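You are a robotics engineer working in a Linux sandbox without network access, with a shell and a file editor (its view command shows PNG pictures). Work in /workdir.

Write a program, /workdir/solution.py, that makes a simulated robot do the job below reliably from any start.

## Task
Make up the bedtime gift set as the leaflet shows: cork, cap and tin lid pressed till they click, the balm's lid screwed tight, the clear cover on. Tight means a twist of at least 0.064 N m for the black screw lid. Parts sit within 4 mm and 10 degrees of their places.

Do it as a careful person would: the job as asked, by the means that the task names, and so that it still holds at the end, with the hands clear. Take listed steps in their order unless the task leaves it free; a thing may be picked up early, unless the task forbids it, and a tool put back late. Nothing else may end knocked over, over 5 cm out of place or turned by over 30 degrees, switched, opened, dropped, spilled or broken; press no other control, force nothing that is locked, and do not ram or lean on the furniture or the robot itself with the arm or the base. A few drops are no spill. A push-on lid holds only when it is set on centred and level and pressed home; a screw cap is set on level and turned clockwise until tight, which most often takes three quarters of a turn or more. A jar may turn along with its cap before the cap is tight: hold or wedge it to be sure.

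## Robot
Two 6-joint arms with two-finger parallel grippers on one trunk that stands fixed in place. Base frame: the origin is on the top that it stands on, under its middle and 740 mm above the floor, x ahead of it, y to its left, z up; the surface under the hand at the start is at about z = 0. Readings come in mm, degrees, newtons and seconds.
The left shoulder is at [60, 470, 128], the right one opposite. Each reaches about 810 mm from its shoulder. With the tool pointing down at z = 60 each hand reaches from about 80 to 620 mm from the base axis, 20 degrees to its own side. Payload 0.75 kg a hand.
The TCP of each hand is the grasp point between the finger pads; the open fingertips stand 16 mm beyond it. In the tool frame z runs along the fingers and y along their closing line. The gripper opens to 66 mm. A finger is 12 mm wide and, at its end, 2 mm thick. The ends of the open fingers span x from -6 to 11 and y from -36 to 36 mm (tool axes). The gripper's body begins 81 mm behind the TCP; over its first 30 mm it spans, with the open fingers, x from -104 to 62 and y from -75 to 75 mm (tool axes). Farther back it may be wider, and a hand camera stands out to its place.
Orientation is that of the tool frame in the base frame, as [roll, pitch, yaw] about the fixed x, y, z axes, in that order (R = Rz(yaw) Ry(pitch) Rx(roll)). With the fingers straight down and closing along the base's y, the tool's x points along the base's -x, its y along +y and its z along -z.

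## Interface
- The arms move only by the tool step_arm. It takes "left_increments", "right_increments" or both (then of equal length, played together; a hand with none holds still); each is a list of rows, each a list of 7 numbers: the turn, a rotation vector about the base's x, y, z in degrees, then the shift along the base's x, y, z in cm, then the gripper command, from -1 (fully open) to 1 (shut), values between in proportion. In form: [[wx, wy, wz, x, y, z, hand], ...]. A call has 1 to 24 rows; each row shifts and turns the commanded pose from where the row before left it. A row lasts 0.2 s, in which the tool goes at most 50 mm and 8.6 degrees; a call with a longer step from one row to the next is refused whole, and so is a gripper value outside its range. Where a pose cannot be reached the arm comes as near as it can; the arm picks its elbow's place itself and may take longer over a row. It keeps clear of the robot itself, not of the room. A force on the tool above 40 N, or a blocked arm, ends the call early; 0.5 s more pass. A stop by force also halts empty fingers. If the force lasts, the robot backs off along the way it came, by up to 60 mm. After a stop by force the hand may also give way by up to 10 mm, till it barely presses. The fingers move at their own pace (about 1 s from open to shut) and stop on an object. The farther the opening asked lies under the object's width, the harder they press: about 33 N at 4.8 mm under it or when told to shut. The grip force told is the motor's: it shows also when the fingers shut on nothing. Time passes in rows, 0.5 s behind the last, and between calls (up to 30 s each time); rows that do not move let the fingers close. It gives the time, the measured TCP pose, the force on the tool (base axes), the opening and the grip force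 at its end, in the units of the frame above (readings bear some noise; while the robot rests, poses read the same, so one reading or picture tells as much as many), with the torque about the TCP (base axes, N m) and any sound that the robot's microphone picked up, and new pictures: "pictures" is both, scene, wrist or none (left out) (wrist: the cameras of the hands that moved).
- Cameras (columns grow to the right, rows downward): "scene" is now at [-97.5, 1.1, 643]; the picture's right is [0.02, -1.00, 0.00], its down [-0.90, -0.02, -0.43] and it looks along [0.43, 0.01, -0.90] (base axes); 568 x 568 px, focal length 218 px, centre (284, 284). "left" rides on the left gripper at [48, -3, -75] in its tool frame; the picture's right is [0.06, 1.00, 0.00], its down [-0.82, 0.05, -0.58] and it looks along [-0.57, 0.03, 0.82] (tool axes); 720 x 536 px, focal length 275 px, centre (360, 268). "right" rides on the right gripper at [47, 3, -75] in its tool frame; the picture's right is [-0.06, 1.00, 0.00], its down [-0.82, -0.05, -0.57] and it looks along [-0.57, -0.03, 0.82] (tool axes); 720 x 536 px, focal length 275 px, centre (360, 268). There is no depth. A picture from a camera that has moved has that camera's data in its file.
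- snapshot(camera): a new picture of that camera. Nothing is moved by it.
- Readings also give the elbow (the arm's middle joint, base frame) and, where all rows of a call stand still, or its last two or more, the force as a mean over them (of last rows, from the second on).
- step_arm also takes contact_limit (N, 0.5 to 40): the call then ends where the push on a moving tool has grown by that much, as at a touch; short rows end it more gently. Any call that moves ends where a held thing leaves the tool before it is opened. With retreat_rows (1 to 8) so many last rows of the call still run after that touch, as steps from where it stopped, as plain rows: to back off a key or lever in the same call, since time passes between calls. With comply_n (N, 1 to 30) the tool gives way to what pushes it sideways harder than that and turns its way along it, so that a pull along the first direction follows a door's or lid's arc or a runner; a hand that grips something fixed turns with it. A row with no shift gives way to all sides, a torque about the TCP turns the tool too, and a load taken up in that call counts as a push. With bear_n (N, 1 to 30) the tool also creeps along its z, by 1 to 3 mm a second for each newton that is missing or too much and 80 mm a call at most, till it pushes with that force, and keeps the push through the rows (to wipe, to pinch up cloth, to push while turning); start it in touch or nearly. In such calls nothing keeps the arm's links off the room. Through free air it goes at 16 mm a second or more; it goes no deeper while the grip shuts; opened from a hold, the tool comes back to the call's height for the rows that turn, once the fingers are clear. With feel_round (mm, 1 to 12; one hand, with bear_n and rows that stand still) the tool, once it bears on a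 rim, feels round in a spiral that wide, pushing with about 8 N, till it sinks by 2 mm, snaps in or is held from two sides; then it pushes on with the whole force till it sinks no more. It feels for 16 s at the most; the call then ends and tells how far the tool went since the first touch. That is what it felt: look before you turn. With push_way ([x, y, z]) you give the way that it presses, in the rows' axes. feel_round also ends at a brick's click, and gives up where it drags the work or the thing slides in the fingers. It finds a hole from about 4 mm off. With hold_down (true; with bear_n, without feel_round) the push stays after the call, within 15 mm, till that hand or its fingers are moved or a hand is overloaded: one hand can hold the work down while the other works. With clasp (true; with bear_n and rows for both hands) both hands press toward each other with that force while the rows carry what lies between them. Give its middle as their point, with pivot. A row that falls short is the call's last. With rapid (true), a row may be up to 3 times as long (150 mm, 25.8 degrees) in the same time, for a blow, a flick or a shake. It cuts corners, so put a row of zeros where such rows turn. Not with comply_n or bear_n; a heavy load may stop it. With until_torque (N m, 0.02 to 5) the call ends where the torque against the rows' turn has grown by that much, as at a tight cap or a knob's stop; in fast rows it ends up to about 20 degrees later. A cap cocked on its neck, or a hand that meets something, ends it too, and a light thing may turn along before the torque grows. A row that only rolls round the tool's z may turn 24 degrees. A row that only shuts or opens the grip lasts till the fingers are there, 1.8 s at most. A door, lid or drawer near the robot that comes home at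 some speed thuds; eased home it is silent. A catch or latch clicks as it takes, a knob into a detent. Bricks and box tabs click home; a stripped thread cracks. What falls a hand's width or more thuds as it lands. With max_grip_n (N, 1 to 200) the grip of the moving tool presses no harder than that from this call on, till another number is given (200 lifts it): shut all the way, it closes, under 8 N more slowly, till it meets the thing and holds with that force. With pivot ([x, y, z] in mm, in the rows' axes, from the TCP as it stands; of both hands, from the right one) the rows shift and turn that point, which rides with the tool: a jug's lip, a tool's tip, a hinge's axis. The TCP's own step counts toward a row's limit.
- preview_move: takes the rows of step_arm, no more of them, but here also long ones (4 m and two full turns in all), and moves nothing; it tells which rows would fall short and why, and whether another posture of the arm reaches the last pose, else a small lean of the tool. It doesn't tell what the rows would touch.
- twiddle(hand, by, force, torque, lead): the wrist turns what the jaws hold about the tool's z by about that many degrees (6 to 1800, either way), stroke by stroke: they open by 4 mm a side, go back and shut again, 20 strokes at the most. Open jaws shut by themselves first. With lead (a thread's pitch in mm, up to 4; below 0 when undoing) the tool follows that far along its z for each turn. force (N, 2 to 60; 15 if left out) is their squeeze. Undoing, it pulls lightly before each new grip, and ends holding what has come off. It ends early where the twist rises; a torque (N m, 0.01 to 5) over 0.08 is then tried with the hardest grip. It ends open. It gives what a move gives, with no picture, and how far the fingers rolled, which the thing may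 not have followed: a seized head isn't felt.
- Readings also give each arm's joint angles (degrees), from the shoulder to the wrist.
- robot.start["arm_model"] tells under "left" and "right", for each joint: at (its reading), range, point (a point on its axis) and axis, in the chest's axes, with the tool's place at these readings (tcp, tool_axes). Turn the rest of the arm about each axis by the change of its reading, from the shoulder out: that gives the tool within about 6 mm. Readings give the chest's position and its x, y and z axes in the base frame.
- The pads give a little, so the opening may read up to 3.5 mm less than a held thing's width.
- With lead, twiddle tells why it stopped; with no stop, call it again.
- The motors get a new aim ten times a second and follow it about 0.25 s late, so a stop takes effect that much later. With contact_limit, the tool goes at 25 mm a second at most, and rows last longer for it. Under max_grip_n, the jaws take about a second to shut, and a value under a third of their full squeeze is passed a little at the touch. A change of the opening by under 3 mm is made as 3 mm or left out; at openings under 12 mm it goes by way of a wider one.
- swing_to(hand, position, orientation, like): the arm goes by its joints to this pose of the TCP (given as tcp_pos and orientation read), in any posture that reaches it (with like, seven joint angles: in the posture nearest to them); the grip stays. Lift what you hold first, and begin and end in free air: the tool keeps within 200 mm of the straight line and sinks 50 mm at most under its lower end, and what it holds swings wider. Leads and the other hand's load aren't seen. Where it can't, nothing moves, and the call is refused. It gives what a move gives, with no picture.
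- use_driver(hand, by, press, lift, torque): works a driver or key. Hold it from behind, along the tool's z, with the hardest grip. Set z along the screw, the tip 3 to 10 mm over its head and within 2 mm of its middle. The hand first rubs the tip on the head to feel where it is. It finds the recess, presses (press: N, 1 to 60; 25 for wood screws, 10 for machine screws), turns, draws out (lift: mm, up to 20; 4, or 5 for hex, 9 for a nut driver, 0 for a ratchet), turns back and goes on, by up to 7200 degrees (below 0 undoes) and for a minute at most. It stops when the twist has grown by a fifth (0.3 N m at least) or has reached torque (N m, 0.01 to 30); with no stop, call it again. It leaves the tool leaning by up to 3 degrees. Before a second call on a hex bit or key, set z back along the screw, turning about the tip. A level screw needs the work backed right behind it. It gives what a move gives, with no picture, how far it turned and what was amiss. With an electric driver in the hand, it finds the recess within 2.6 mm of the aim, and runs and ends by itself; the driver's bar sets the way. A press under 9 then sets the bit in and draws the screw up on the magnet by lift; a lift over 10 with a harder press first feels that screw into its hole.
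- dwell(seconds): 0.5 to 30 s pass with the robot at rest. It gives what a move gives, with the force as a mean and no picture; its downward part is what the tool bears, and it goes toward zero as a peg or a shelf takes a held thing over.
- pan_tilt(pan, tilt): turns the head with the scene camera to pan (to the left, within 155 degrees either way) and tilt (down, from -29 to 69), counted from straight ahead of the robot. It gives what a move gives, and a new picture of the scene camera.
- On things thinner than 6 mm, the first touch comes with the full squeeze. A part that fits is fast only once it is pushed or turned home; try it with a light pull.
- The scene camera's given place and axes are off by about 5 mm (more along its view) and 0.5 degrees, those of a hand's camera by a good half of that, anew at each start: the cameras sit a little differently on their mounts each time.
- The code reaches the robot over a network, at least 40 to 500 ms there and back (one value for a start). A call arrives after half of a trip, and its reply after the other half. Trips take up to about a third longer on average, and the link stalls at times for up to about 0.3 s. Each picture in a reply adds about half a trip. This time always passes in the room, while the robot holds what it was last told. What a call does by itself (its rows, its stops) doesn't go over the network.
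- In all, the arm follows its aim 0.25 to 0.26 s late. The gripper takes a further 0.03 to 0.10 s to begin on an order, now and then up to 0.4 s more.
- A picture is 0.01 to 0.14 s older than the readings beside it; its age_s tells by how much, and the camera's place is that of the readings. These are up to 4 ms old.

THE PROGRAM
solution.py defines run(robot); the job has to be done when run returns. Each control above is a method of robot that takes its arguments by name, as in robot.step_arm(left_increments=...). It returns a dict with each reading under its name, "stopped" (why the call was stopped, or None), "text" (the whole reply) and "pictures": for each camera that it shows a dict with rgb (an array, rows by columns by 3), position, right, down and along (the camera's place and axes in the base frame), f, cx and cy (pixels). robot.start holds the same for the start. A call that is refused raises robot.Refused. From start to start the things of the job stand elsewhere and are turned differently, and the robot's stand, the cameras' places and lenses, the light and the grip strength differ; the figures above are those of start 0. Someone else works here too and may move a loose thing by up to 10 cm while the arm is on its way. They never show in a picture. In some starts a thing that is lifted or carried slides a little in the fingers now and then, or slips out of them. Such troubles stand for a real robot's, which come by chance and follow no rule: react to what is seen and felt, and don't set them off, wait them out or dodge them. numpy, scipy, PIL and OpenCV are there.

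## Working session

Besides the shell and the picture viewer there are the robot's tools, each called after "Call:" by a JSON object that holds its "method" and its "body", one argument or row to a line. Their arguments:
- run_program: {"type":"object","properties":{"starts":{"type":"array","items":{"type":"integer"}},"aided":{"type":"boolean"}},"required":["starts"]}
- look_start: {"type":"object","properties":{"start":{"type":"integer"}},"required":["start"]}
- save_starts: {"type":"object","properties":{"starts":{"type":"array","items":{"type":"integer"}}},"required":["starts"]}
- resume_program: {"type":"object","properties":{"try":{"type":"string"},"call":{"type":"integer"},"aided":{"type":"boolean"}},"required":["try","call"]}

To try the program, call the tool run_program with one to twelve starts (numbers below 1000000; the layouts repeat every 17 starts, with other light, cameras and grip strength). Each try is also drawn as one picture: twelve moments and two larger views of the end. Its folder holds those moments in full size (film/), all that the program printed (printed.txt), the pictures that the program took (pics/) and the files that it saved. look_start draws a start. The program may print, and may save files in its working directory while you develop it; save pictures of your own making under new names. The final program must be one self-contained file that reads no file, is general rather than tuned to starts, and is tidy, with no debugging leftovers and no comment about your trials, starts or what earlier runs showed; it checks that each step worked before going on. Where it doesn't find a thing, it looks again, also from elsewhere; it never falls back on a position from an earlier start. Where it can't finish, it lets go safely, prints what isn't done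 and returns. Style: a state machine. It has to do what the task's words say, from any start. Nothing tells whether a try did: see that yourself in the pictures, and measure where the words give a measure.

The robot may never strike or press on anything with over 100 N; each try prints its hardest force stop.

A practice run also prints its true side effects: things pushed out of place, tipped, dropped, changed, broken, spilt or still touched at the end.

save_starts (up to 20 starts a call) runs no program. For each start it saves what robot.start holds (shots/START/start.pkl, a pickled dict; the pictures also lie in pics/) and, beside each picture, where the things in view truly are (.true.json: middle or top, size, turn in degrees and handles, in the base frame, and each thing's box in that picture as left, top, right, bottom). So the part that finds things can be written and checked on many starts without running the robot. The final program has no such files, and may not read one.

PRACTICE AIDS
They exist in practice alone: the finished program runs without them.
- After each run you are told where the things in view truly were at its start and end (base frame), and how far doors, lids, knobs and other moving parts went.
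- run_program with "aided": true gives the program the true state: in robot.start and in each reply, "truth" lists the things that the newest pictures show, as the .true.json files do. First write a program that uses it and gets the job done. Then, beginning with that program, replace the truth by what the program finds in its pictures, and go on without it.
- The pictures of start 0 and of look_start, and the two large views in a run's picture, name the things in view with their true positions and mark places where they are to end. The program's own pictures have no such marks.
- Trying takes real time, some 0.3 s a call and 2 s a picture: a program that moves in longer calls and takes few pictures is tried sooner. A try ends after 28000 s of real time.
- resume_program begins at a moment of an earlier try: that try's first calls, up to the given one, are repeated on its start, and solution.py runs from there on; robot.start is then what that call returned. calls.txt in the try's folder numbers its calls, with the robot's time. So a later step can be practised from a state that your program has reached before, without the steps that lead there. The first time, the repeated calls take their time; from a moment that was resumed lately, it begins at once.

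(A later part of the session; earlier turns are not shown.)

```bash
cd /workdir; wc -l src/*.py dev/*.py; ls runs
```

```text
   102 src/a_geom.py
   128 src/b_shapes.py
   166 src/c_belief.py
   128 src/d_parts.py
   210 src/e_view.py
   208 src/f_arm.py
   213 src/g_world.py
   151 src/h_plan.py
   412 src/i_job.py
    25 dev/a1.py
    35 dev/a2.py
    13 dev/a3.py
    12 dev/a4.py
    30 dev/an1.py
     9 dev/an10.py
     8 dev/an11.py
    13 dev/an12.py
     7 dev/an13.py
    11 dev/an2.py
    10 dev/an3.py
    28 dev/an4.py
    10 dev/an5.py
     7 dev/an6.py
    14 dev/an7.py
    15 dev/an8.py
     5 dev/an9.py
   105 dev/ba.py
    33 dev/ba_box.py
    16 dev/ba_cover.py
    44 dev/ba_cover2.py
    25 dev/ba_fing.py
    47 dev/ba_fing2.py
    25 dev/ba_foam.py
    60 dev/ba_goods.py
    40 dev/c1.py
    12 dev/c2.py
    63 dev/cal.py
    22 dev/d1.py
    11 dev/d2.py
    32 dev/d3.py
     6 dev/ed.py
   160 dev/exp1.py
    35 dev/exp2.py
    28 dev/exp3.py
    44 dev/fake.py
    28 dev/j1.py
     7 dev/j2.py
    13 dev/j3.py
    12 dev/j4.py
    13 dev/j5.py
     8 dev/j6.py
     6 dev/j7.py
    14 dev/k1.py
    12 dev/k2.py
    24 dev/kin.py
   145 dev/l2.py
    23 dev/ld.py
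    31 dev/lib0.py
    31 dev/lib1.py
    73 dev/lib2.py
     4 dev/main.py
    16 dev/mont.py
    16 dev/off.py
    13 dev/plot.py
    17 dev/rect.py
    13 dev/s1.py
     7 dev/s2.py
    34 dev/t1.py
    26 dev/t2.py
    12 dev/t3.py
    11 dev/t4.py
    21 dev/t5.py
    20 dev/tab.py
   114 dev/trace.py
  3542 total
002_start1
003_start0
004_start0
005_start0
006_start0
006_start2
007_start0
007_start1
007_start2
008_start0
008_start1
008_start2
008_start3
009_start0
009_start1
009_start13
009_start2
010_start0
010_start1
010_start2
010_start3
011_start0
011_start2
012_start0
013_start0
013_start1
013_start2
013_start3
013_start5
013_start8
014_start0
014_start1
014_start13
014_start2
014_start5
014_start8
```

```bash
cd /workdir; cat src/a_geom.py src/b_shapes.py src/c_belief.py src/d_parts.py
```

```text
from functools import lru_cache

import cv2
import numpy as np
from scipy.spatial import ConvexHull
from scipy.spatial.transform import Rotation


# ---------------------------------------------------------------- geometry

def rot(w):
    """Rotation matrix of a rotation vector (radians)."""
    return cv2.Rodrigues(np.asarray(w, float))[0]


def rotvec(R):
    return Rotation.from_matrix(R).as_rotvec()


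def skew(v):
    return np.array([[0, -v[2], v[1]], [v[2], 0, -v[0]], [-v[1], v[0], 0]])


def frame(R=None, p=(0, 0, 0)):
    T = np.eye(4)
    if R is not None:
        T[:3, :3] = R
    T[:3, 3] = p
    return T


def inv(T):
    return frame(T[:3, :3].T, -T[:3, :3].T @ T[:3, 3])


def shift(x, y, z):
    return frame(None, (x, y, z))


def turn(axis, degrees):
    return frame(rot(np.eye(3)["xyz".index(axis)] * np.radians(degrees)))


def apply(T, points):
    return np.asarray(points, float) @ T[:3, :3].T + T[:3, 3]


def nudge(T, d):
    """T shifted by d[:3] and turned by d[3:] about its own origin, in the outer axes."""
    return frame(rot(d[3:]) @ T[:3, :3], T[:3, 3] + d[:3])


def gap(A, B):
    """The nudge that takes B to A."""
    return np.r_[A[:3, 3] - B[:3, 3], rotvec(A[:3, :3] @ B[:3, :3].T)]


def moved(T, d):
    """T shifted by d[:3] and turned by d[3:], in its own axes."""
    return T @ frame(rot(d[3:]), d[:3])


def motion(A, B):
    """The move that takes B to A."""
    return gap(inv(B) @ A, np.eye(4))


def adjoint(T):
    """Takes a small move in the axes of T to the same move in the outer axes."""
    A = np.zeros((6, 6))
    A[:3, :3] = A[3:, 3:] = T[:3, :3]
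    A[:3, 3:] = skew(T[:3, 3]) @ T[:3, :3]
    return A


def doubt(mm, degrees):
    """The covariance of a pose, from its spread along and about the three axes."""
    return np.diag(np.r_[np.ones(3) * mm, np.ones(3) * np.radians(degrees)] ** 2 + 1e-12)


def yaw_of(T):
    return np.degrees(np.arctan2(T[1, 0], T[0, 0]))


def tilt_of(T):
    return np.degrees(np.arccos(np.clip(T[2, 2], -1, 1)))


def upright(x, y, z, yaw=0.0):
    return shift(x, y, z) @ turn("z", yaw)


def wrap(degrees, period=360.0):
    return (degrees + period / 2) % period - period / 2


def norm(v):
    return float(np.linalg.norm(v))


DOWN = frame(np.diag([-1.0, 1.0, -1.0]))


# ---------------------------------------------------------------- shapes

class Solid:
    """A convex body. Its outline counts as a line only if it is given a colour."""

    def __init__(self, corners, colour=None):
        self.corners = np.asarray(corners, float)
        self.colour = colour
        hull = ConvexHull(self.corners)
        self.faces = hull.equations
        self.planes = np.unique(np.round(self.faces, 4), axis=0)
        edges = [(*np.delete(face, k), i, j)
                 for i, face in enumerate(hull.simplices) for k, j in enumerate(hull.neighbors[i])
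                 if i < j and self.faces[i, :3] @ self.faces[j, :3] < 0.99999]
        self.edges = np.array(edges)
        self.middle = (self.corners.min(0) + self.corners.max(0)) / 2
        self.radius = np.linalg.norm(self.corners - self.middle, axis=1).max()

    def outline(self, eye):
        """The segments of its silhouette as seen from eye."""
        front = self.faces[:, :3] @ eye + self.faces[:, 3] > 0
        rim = self.edges[front[self.edges[:, 2]] != front[self.edges[:, 3]]]
        return self.corners[rim[:, :2]]

    def crosses(self, eye, points, grow, beyond=1.0):
        """Which rays from eye to the points (prolonged by the factor beyond) meet it."""
        rays = points - eye
        to_middle = self.middle - eye
        miss = np.linalg.norm(np.cross(rays, to_middle), axis=1) / np.linalg.norm(rays, axis=1)
        near = miss < self.radius + abs(grow)
        start = self.planes[:, :3] @ eye + self.planes[:, 3] - grow
        slope = rays[near] @ self.planes[:, :3].T
        at = -start / np.where(np.abs(slope) < 1e-9, 1e-9, slope)
        enter = np.where(slope < 0, at, 0).max(1, initial=0)
        leave = np.where(slope >= 0, at, beyond).min(1, initial=beyond)
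        near[near] = enter < leave
        return near

    def distance(self, points):
        return (points @ self.planes[:, :3].T + self.planes[:, 3]).max(1)


class Shape:
    """Convex solids, whose outlines show in a picture, and marks: other lines that show."""

    def __init__(self, solids, marks=(), period=0, bulk=None):
        self.solids = solids
        self.bulk = bulk or solids  # what the hands have to keep clear of
        self.marks = np.vstack(marks) if marks else np.zeros((0, 2, 3))
        self.period = period  # the least turn that leaves it the same; 0 for a round thing
        self.corners = np.vstack([s.corners for s in self.bulk])
        self.height = self.corners[:, 2].max()
        self.radius = np.linalg.norm(self.corners[:, :2], axis=1).max()

    def core(self):
        """Points well inside the first solid, however the shape is turned."""
        low, high = self.solids[0].corners.min(0), self.solids[0].corners.max(0)
        width = (high - low)[:2].min()
        return np.vstack([circle(r * width, low[2] + z * (high - low)[2], n=7)
                          for r, z in ((0.36, 0.2), (0.18, 0.55), (0.36, 0.9))])

    def mapped(self, T):
        """The shape, moved or squashed."""
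        return Shape([Solid(apply(T, s.corners), s.colour) for s in self.solids],
                     [apply(T, self.marks)], self.period)

    def hides(self, eye, points, grow):
        return np.any([s.crosses(eye, points, grow) for s in self.solids], axis=0)

    def edges(self, eye, step):
        """Points, step radians apart, on the lines seen from eye, and the lines' ways there."""
        points, ways = spread(self.marks, eye, step)
        found = [(points, ways, ~self.hides(eye, points, -0.2))]
        for solid in (s for s in self.solids if s.colour):
            points, ways = spread(solid.outline(eye), eye, step)
            seen = np.ones(len(points), bool)
            for other in self.solids:
                if other is not solid:
                    same = other.colour == solid.colour
                    seen &= ~other.crosses(eye, points, 0.2, 9.0 if same else 1.0)
            found.append((points, ways, seen))
        return np.vstack([p[s] for p, _, s in found]), np.vstack([w[s] for _, w, s in found])


def spread(segments, eye, step):
    spans = segments[:, 1] - segments[:, 0]
    rays = segments.mean(1) - eye
    angles = np.linalg.norm(np.cross(spans, rays), axis=1) / (rays ** 2).sum(1) + 1e-12
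    ends = np.cumsum(angles)
    at = np.arange(step / 2, angles.sum(), step)
    i = np.minimum(np.searchsorted(ends, at), len(ends) - 1)
    points = segments[i, 1] - spans[i] * ((ends[i] - at) / angles[i])[:, None]
    return points, spans[i] / np.linalg.norm(spans[i], axis=1)[:, None]


def circle(r, z, x=0.0, y=0.0, n=40):
    a = np.arange(n) * 2 * np.pi / n
    return np.c_[x + r * np.cos(a), y + r * np.sin(a), np.full(n, z)]


def oblong(a, b, z, x=0.0, y=0.0, r=0.0):
    """The corners of a rectangle of a by b, rounded by r."""
    return np.array([(x + sx * (a / 2 - r) + r * np.cos(t), y + sy * (b / 2 - r) + r * np.sin(t), z)
                     for k, (sx, sy) in enumerate([(1, 1), (-1, 1), (-1, -1), (1, -1)])
                     for t in (k + np.linspace(0, 1, 4 if r else 1)) * np.pi / 2])


def loop(points):
    return np.stack([points, np.roll(points, -1, axis=0)], axis=1)


def lathe(colour, *profile):
    return Solid(np.vstack([circle(r, z) for r, z in profile]), colour)


def bar(start, end, radius):
    """A rough rod between two points."""
    knob = radius * np.vstack([np.eye(3), -np.eye(3), oblong(1.2, 1.2, 0.6), oblong(1.2, 1.2, -0.6)])
    return Solid(np.vstack([start + knob, end + knob]))


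def block(colour, a, b, low, high, r=0.0):
    rings = [oblong(a - 2 * inset, b - 2 * inset, z, r=max(r - inset, 0))
             for inset, rise in ([(r, 0), (0.3 * r, 0.3 * r), (0, r)] if r else [(0, 0)])
             for z in (low + rise, high - rise)]
    return Solid(np.vstack(rings), colour)



# ---------------------------------------------------------------- what is known of all poses

JOINTS = [0, 1, 3, 4, 5, 6]


class Chain:
    """The kinematics of one arm."""

    def __init__(self, start, side):
        model = start["arm_model"][side]
        chest = frame(np.array(start["chest axes"]).T, start["chest position"])
        axes = np.array(model["axis"])[JOINTS] @ chest[:3, :3].T
        self.axes = axes / np.linalg.norm(axes, axis=1)[:, None]
        self.points = apply(chest, np.array(model["point"])[JOINTS])
        self.at = np.radians(model["at"])[JOINTS]
        self.limits = np.radians(model["range"])[JOINTS]
        self.tool = chest @ frame(rot(rotvec(np.array(model["tool_axes"]).T)), model["tcp"])
        self.shoulder, elbow, wrist = self.points[[1, 2, 4]]
        self.wrist = apply(inv(self.tool), wrist)
        self.span = norm(elbow - self.shoulder) + norm(wrist - elbow)

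    def forward(self, q):
        """The tool's pose, and its gap per radian of each joint."""
        T, axes, points = np.eye(4), [], []
        for axis, point, angle in zip(self.axes, self.points, q - self.at):
            axes.append(T[:3, :3] @ axis)
            points.append(apply(T, point))
            R = rot(axis * angle)
            T = T @ frame(R, point - R @ point)
        T = T @ self.tool
        axes = np.array(axes)
        return T, np.vstack([np.cross(axes, T[:3, 3] - np.array(points)).T, axes.T])

    def inverse(self, goal, q):
        """The joint angles near q that reach the goal, or None."""
        for _ in range(30):
            T, J = self.forward(q)
            step = np.linalg.lstsq(J, gap(goal, T), rcond=1e-7)[0]
            size = np.abs(step).max()
            q = q + step * min(1.0, 0.4 / max(size, 1e-9))
            if size < 2e-4:
                return q
        return None

    def stretch(self, goal):
        """How far the arm has to be stretched for the goal; 1 is straight."""
        return norm(apply(goal, self.wrist) - self.shoulder) / self.span


class Body:
    """Something whose pose on its parent (or in the base frame) is to be estimated."""

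    def __init__(self, parent=None, value=None):
        self.parent, self.value = parent, value
        self.slot = None

    def pose(self):
        return self.parent.pose() @ self.value if self.parent else self.value

    def twists(self):
        return adjoint(self.pose())

    def corrected(self, value, error):
        return moved(value, error)


class Joints(Body):
    """An arm's end. Its value is the joints' error: six fixed parts and six that grow with load."""

    def __init__(self, chain):
        super().__init__()
        self.chain = chain
        self.read(chain.at)

    def read(self, q):
        self.q, self.levers, self.memory = q, self.levers_at(q), (None, None)

    def levers_at(self, q):
        T, J = self.chain.forward(q)
        return (J[2] + np.cross(J[3:].T, -100 * T[:3, 2])[:, 2]) / 1000

    def error_at(self, q):
        return self.value[:6] + self.value[6:] * self.levers_at(q)

    def forward(self):
        angles = self.q + self.value[:6] + self.value[6:] * self.levers
        if not np.array_equal(angles, self.memory[0]):
            self.memory = angles, self.chain.forward(angles)
        return self.memory[1]

    def pose(self):
        return self.forward()[0]

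    def twists(self):
        T, J = self.forward()
        return adjoint(frame(None, T[:3, 3])) @ np.hstack([J, J * self.levers])

    def corrected(self, value, error):
        return value + error


class Belief:
    """An iterated Kalman filter over a tree of bodies."""

    def __init__(self):
        self.bodies = []
        self.P = np.zeros((0, 0))

    def put(self, body, parent, value, covariance):
        """Gives the body a new place, forgetting what was known of it."""
        if body.slot is None:
            body.slot = slice(len(self.P), len(self.P) + len(covariance))
            self.bodies.append(body)
            self.P = np.pad(self.P, (0, len(covariance)))
        body.parent, body.value = parent, value
        self.P[body.slot, :] = self.P[:, body.slot] = 0
        self.P[body.slot, body.slot] = covariance
        return body

    def loosen(self, body, covariance):
        self.P[body.slot, body.slot] += covariance

    def fade(self, body, kept, covariance):
        """Lets a body that strays about its parent with that covariance stray anew."""
        body.value = moved(np.eye(4), kept * motion(body.value, np.eye(4)))
        self.P[body.slot, :] *= kept
        self.P[:, body.slot] *= kept
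        self.loosen(body, (1 - kept ** 2) * covariance)

    def relation(self, body, other):
        """The pose of body on other, and its move per error of the state."""
        H = np.zeros((6, len(self.P)))
        for link, sign in ((body, 1), (other, -1)):
            while link:
                H[:, link.slot] += sign * link.twists()
                link = link.parent
        pose = body.pose()
        return inv(other.pose()) @ pose if other else pose, adjoint(inv(pose)) @ H

    def guess(self, body, other):
        """The pose of body on other, and its covariance."""
        pose, H = self.relation(body, other)
        return pose, H @ self.P @ H.T + doubt(0, 0)

    def hand_over(self, body, parent):
        """From now on the body rides on another parent."""
        value, H = self.relation(body, parent)
        F = np.eye(len(self.P))
        F[body.slot] = H
        self.P = F @ self.P @ F.T
        body.parent, body.value = parent, value

    def observe(self, body, other, pose, information, pull=np.zeros(6)):
        """Takes in a measurement whose cost at moved(pose, d) is d'information d/2 - pull'd."""
        before = [b.value for b in self.bodies]
        error = np.zeros(len(self.P))
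        for _ in range(3):
            now, H = self.relation(body, other)
            gain = self.P @ H.T @ np.linalg.inv(np.eye(6) + information @ H @ self.P @ H.T)
            error = gain @ (pull + information @ (H @ error - motion(now, pose)))
            for b, value in zip(self.bodies, before):
                b.value = b.corrected(value, error[b.slot])
        self.P -= gain @ information @ H @ self.P
        self.P = (self.P + self.P.T) / 2


# ---------------------------------------------------------------- the parts of the set

def slab(colour, a, b, low, high, x=0.0, y=0.0):
    return Solid(np.vstack([oblong(a, b, z, x, y) for z in (low, high)]), colour)


def posts(a, b, low, high):
    return np.stack([oblong(a, b, low), oblong(a, b, high)], axis=1)


def roll_on(colour):
    return Shape([lathe(colour, (10, 0), (11, 1), (11, 46), (10.4, 69.4), (9.8, 70))],
                 [loop(circle(10.2, 70))])


def board(a, b):
    return Shape([slab(None, a, b, 0, BOARD_TOP)], [loop(oblong(a - 16, b - 16, BOARD_TOP))],
                 period=180, bulk=[slab(None, a, b, 0, BOARD_TOP - 3)])


def clear_cover():
    """The glass shows by its edges alone; the ribbon and the bow are solid."""
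    t = np.arange(16) * np.pi / 8
    out = (1 + np.cos(t)) / 2
    solids = [block("gold", 20, 18, 100.5, 121.3, 4.2), slab("gold", 16.2, 211, 101.4, 101.9)]
    for s in (1, -1):
        solids.append(slab("gold", 16.2, 0.5, 0, 101.9, y=s * 105.4))
        solids.append(Solid(np.vstack([
            np.c_[k * (6.8 + 5.6 * out), s * (6 + 38.2 * out), 112.3 + 7.5 * np.sin(t)]
            for k in (1, -1)]), "gold"))
    return Shape(solids, [loop(oblong(140, 209.6, 101.5)), posts(140, 209.6, 0, 101.5)],
                 period=180, bulk=solids + [slab(None, 144, 214, 0, 101.5)])


FLOOR, BOX_TOP, FOAM_TOP, BOARD_TOP = 6.0, 34.0, 20.0, 12.0

# Where the leaflet has each thing, on the foam: x to the back, y to the left.
HOLES = {"salts jar": (31, 66), "mist bottle": (34, 2), "candle tin": (30, -63),
         "purple roll-on": (-37, 76), "green roll-on": (-37, 33),
         "balm jar": (-35, -19), "tea caddy": (-35, -73)}

SHAPES = {
    "box": Shape(
        [slab(None, 148, 218, 0, FLOOR)]
        + [slab(None, 3.1, 206.4, 0, BOX_TOP, x=s * 66.65) for s in (1, -1)]
        + [slab(None, 136.4, 3.1, 0, BOX_TOP, y=s * 101.65) for s in (1, -1)],
        [loop(oblong(148, 218, z)) for z in (0, FLOOR)]
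        + [loop(oblong(a, a + 70, z)) for a in (136.4, 130.2) for z in (FLOOR, BOX_TOP)]
        + [posts(136.4, 206.4, FLOOR, BOX_TOP)], period=180),
    "foam": Shape(
        [slab(None, 128, 198, 0, FOAM_TOP)],
        [loop(oblong(128, 198, z)) for z in (0, FOAM_TOP)]
        + [loop(circle(r, FOAM_TOP, *HOLES[name])) for name, r in (
            ("salts jar", 21.6), ("mist bottle", 16.6), ("candle tin", 25.6),
            ("purple roll-on", 11.7), ("green roll-on", 11.7))]
        + [loop(oblong(37.5, 37.5, FOAM_TOP, *HOLES["balm jar"])),
           loop(oblong(41.5, 29.5, FOAM_TOP, *HOLES["tea caddy"]))], period=360),
    "cover": clear_cover(),
    "goods board": board(280, 250),
    "packaging board": board(335, 250),
    "leaflet": Shape(
        [Solid(np.vstack([oblong(1, 420, z, x) for x, z in ((-76, 0), (-73, 0), (77, 264))]), "paper")],
        period=360, bulk=[slab(None, 17, 420, 0, 29.5 * k + 25, x=17 * k - 68) for k in range(9)]),
    "salts jar": Shape([lathe("pale", (18.6, 0), (21, 2.4), (21, 51.3), (18.1, 57)),
                        lathe("pale", (18.1, 57), (18.1, 64))], [loop(circle(14.25, 64))]),
    "mist bottle": Shape([lathe("blue", (13.5, 0), (16, 2.5), (16, 66), (11.5, 72.4)),
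                          lathe("gold", (9.1, 72.4), (9.1, 82.3)),
                          lathe(None, (6, 82.3), (6, 90))], [loop(circle(6.1, 90))]),
    "candle tin": Shape([lathe("copper", (23.3, 0), (25, 1.7), (25, 41.3)),
                         lathe("copper", (23.1, 41.3), (23.1, 48))], [loop(circle(22.2, 48))]),
    "purple roll-on": roll_on("purple"),
    "green roll-on": roll_on("green"),
    "balm jar": Shape([block("yellow", 36, 36, 0, 37.2, 3.4),
                       lathe("yellow", (13.7, 37.2), (13.7, 44.5))],
                      [loop(circle(11.4, 44.5))], period=90),
    "tea caddy": Shape([block("teal", 40, 28, 0, 53, 2.3), block(None, 40, 28, 51, 60, 2.3)],
                       [loop(oblong(38.6, 25.8, 60, r=1))], period=180),
    "cork": Shape([lathe("cork", (13.5, 0), (13.7, 7.8)),
                   lathe("cork", (18.1, 7.8), (18.1, 19.7), (17.3, 20.5))]),
    "spray cap": Shape([lathe("white", (12.5, 0), (12.5, 24), (11.5, 25))]),
    "tin lid": Shape([lathe("copper", (26, 0), (26, 11), (25, 12))]),
    "screw lid": Shape([lathe("black", (17, 0), (17, 12.5), (16.5, 13))]),
}

# The ranges of hue (degrees), saturation and brightness.
COLOURS = {
    "purple": ((235, 320), (0.2, 1), (0, 1)), "blue": ((200, 250), (0.15, 1), (0, 1)),
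    "teal": ((150, 205), (0.2, 1), (0, 1)), "green": ((80, 155), (0.2, 1), (0, 1)),
    "yellow": ((33, 60), (0.42, 1), (0, 1)), "brown": ((22, 40), (0.4, 1), (0, 0.9)),
    "copper": ((8, 28), (0.42, 1), (0, 1)), "pink": ((-20, 22), (0.12, 0.55), (0.3, 1)),
    "white": ((0, 360), (0, 0.28), (0.45, 1)), "grey": ((0, 360), (0, 0.3), (0, 0.48)),
}

# The colours that a thing shows, and their least share of it; large and tall things come first.
TINTS = {
    "box": (("purple",), 0.3), "packaging board": (("grey",), 0.2), "goods board": (("grey",), 0.3),
    "leaflet": (("white", "pink"), 0.3), "foam": (("pink",), 0.3), "cover": (("yellow", "brown"), 0.6),
    "mist bottle": (("blue",), 0.15), "green roll-on": (("green",), 0.3),
    "purple roll-on": (("purple",), 0.3), "salts jar": (("white", "pink"), 0.5),
    "tea caddy": (("teal", "white"), 0.5), "candle tin": (("copper", "white", "green"), 0.5),
    "balm jar": (("yellow",), 0.15), "spray cap": (("white",), 0.35), "cork": (("brown",), 0.55),
    "tin lid": (("copper",), 0.6), "screw lid": (("grey",), 0.6),
}


@lru_cache(maxsize=None)
def fingers(opening):
    """The fingers, in the tool frame, with the edges of them that the hand's camera sees."""
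    blade = [(7.9, 0, 17.06), (-1.1, 0, 17.06), (7.9, 2.3, 17.06), (-1.1, 2.3, 17.06),
             (9.2, 0.4, 13), (9.2, 3.95, 13), (-2.9, 0.4, 13), (-2.9, 3.95, 13),
             (16.9, 4.1, -25), (16.9, 20.3, -25), (-16.6, 20.3, -25),
             (-23.8, 6.1, -45), (-23.8, 29, -45), (20, 6.1, -45), (20, 29, -45)]
    root = [(x, y, z) for x in (-30, 23) for y in (5, 60) for z in (-40, -81)]
    lines = [[(6.5, -0.07, 17.06), (0.3, -0.07, 17.06)],
             [(9.2, 3.95, 13), (16.9, 20.31, -25)], [(-2.89, 0.39, 13), (-23.77, 6.11, -45)]]
    sides = [lambda p, s=s: (np.array(p) + (0, opening / 2, 0)) * (1, s, 1) for s in (1, -1)]
    return Shape([Solid(side(p)) for side in sides for p in (blade, root)],
                 [side(lines) for side in sides], period=360)


class Part(Body):
    def __init__(self, name, shape):
        super().__init__()
        self.name, self.shape = name, shape
        self.looks = shape  # differs from the shape while the fingers squash it
        self.trust = 0.0  # how well pictures have borne out its place; 0 if it is missing
```

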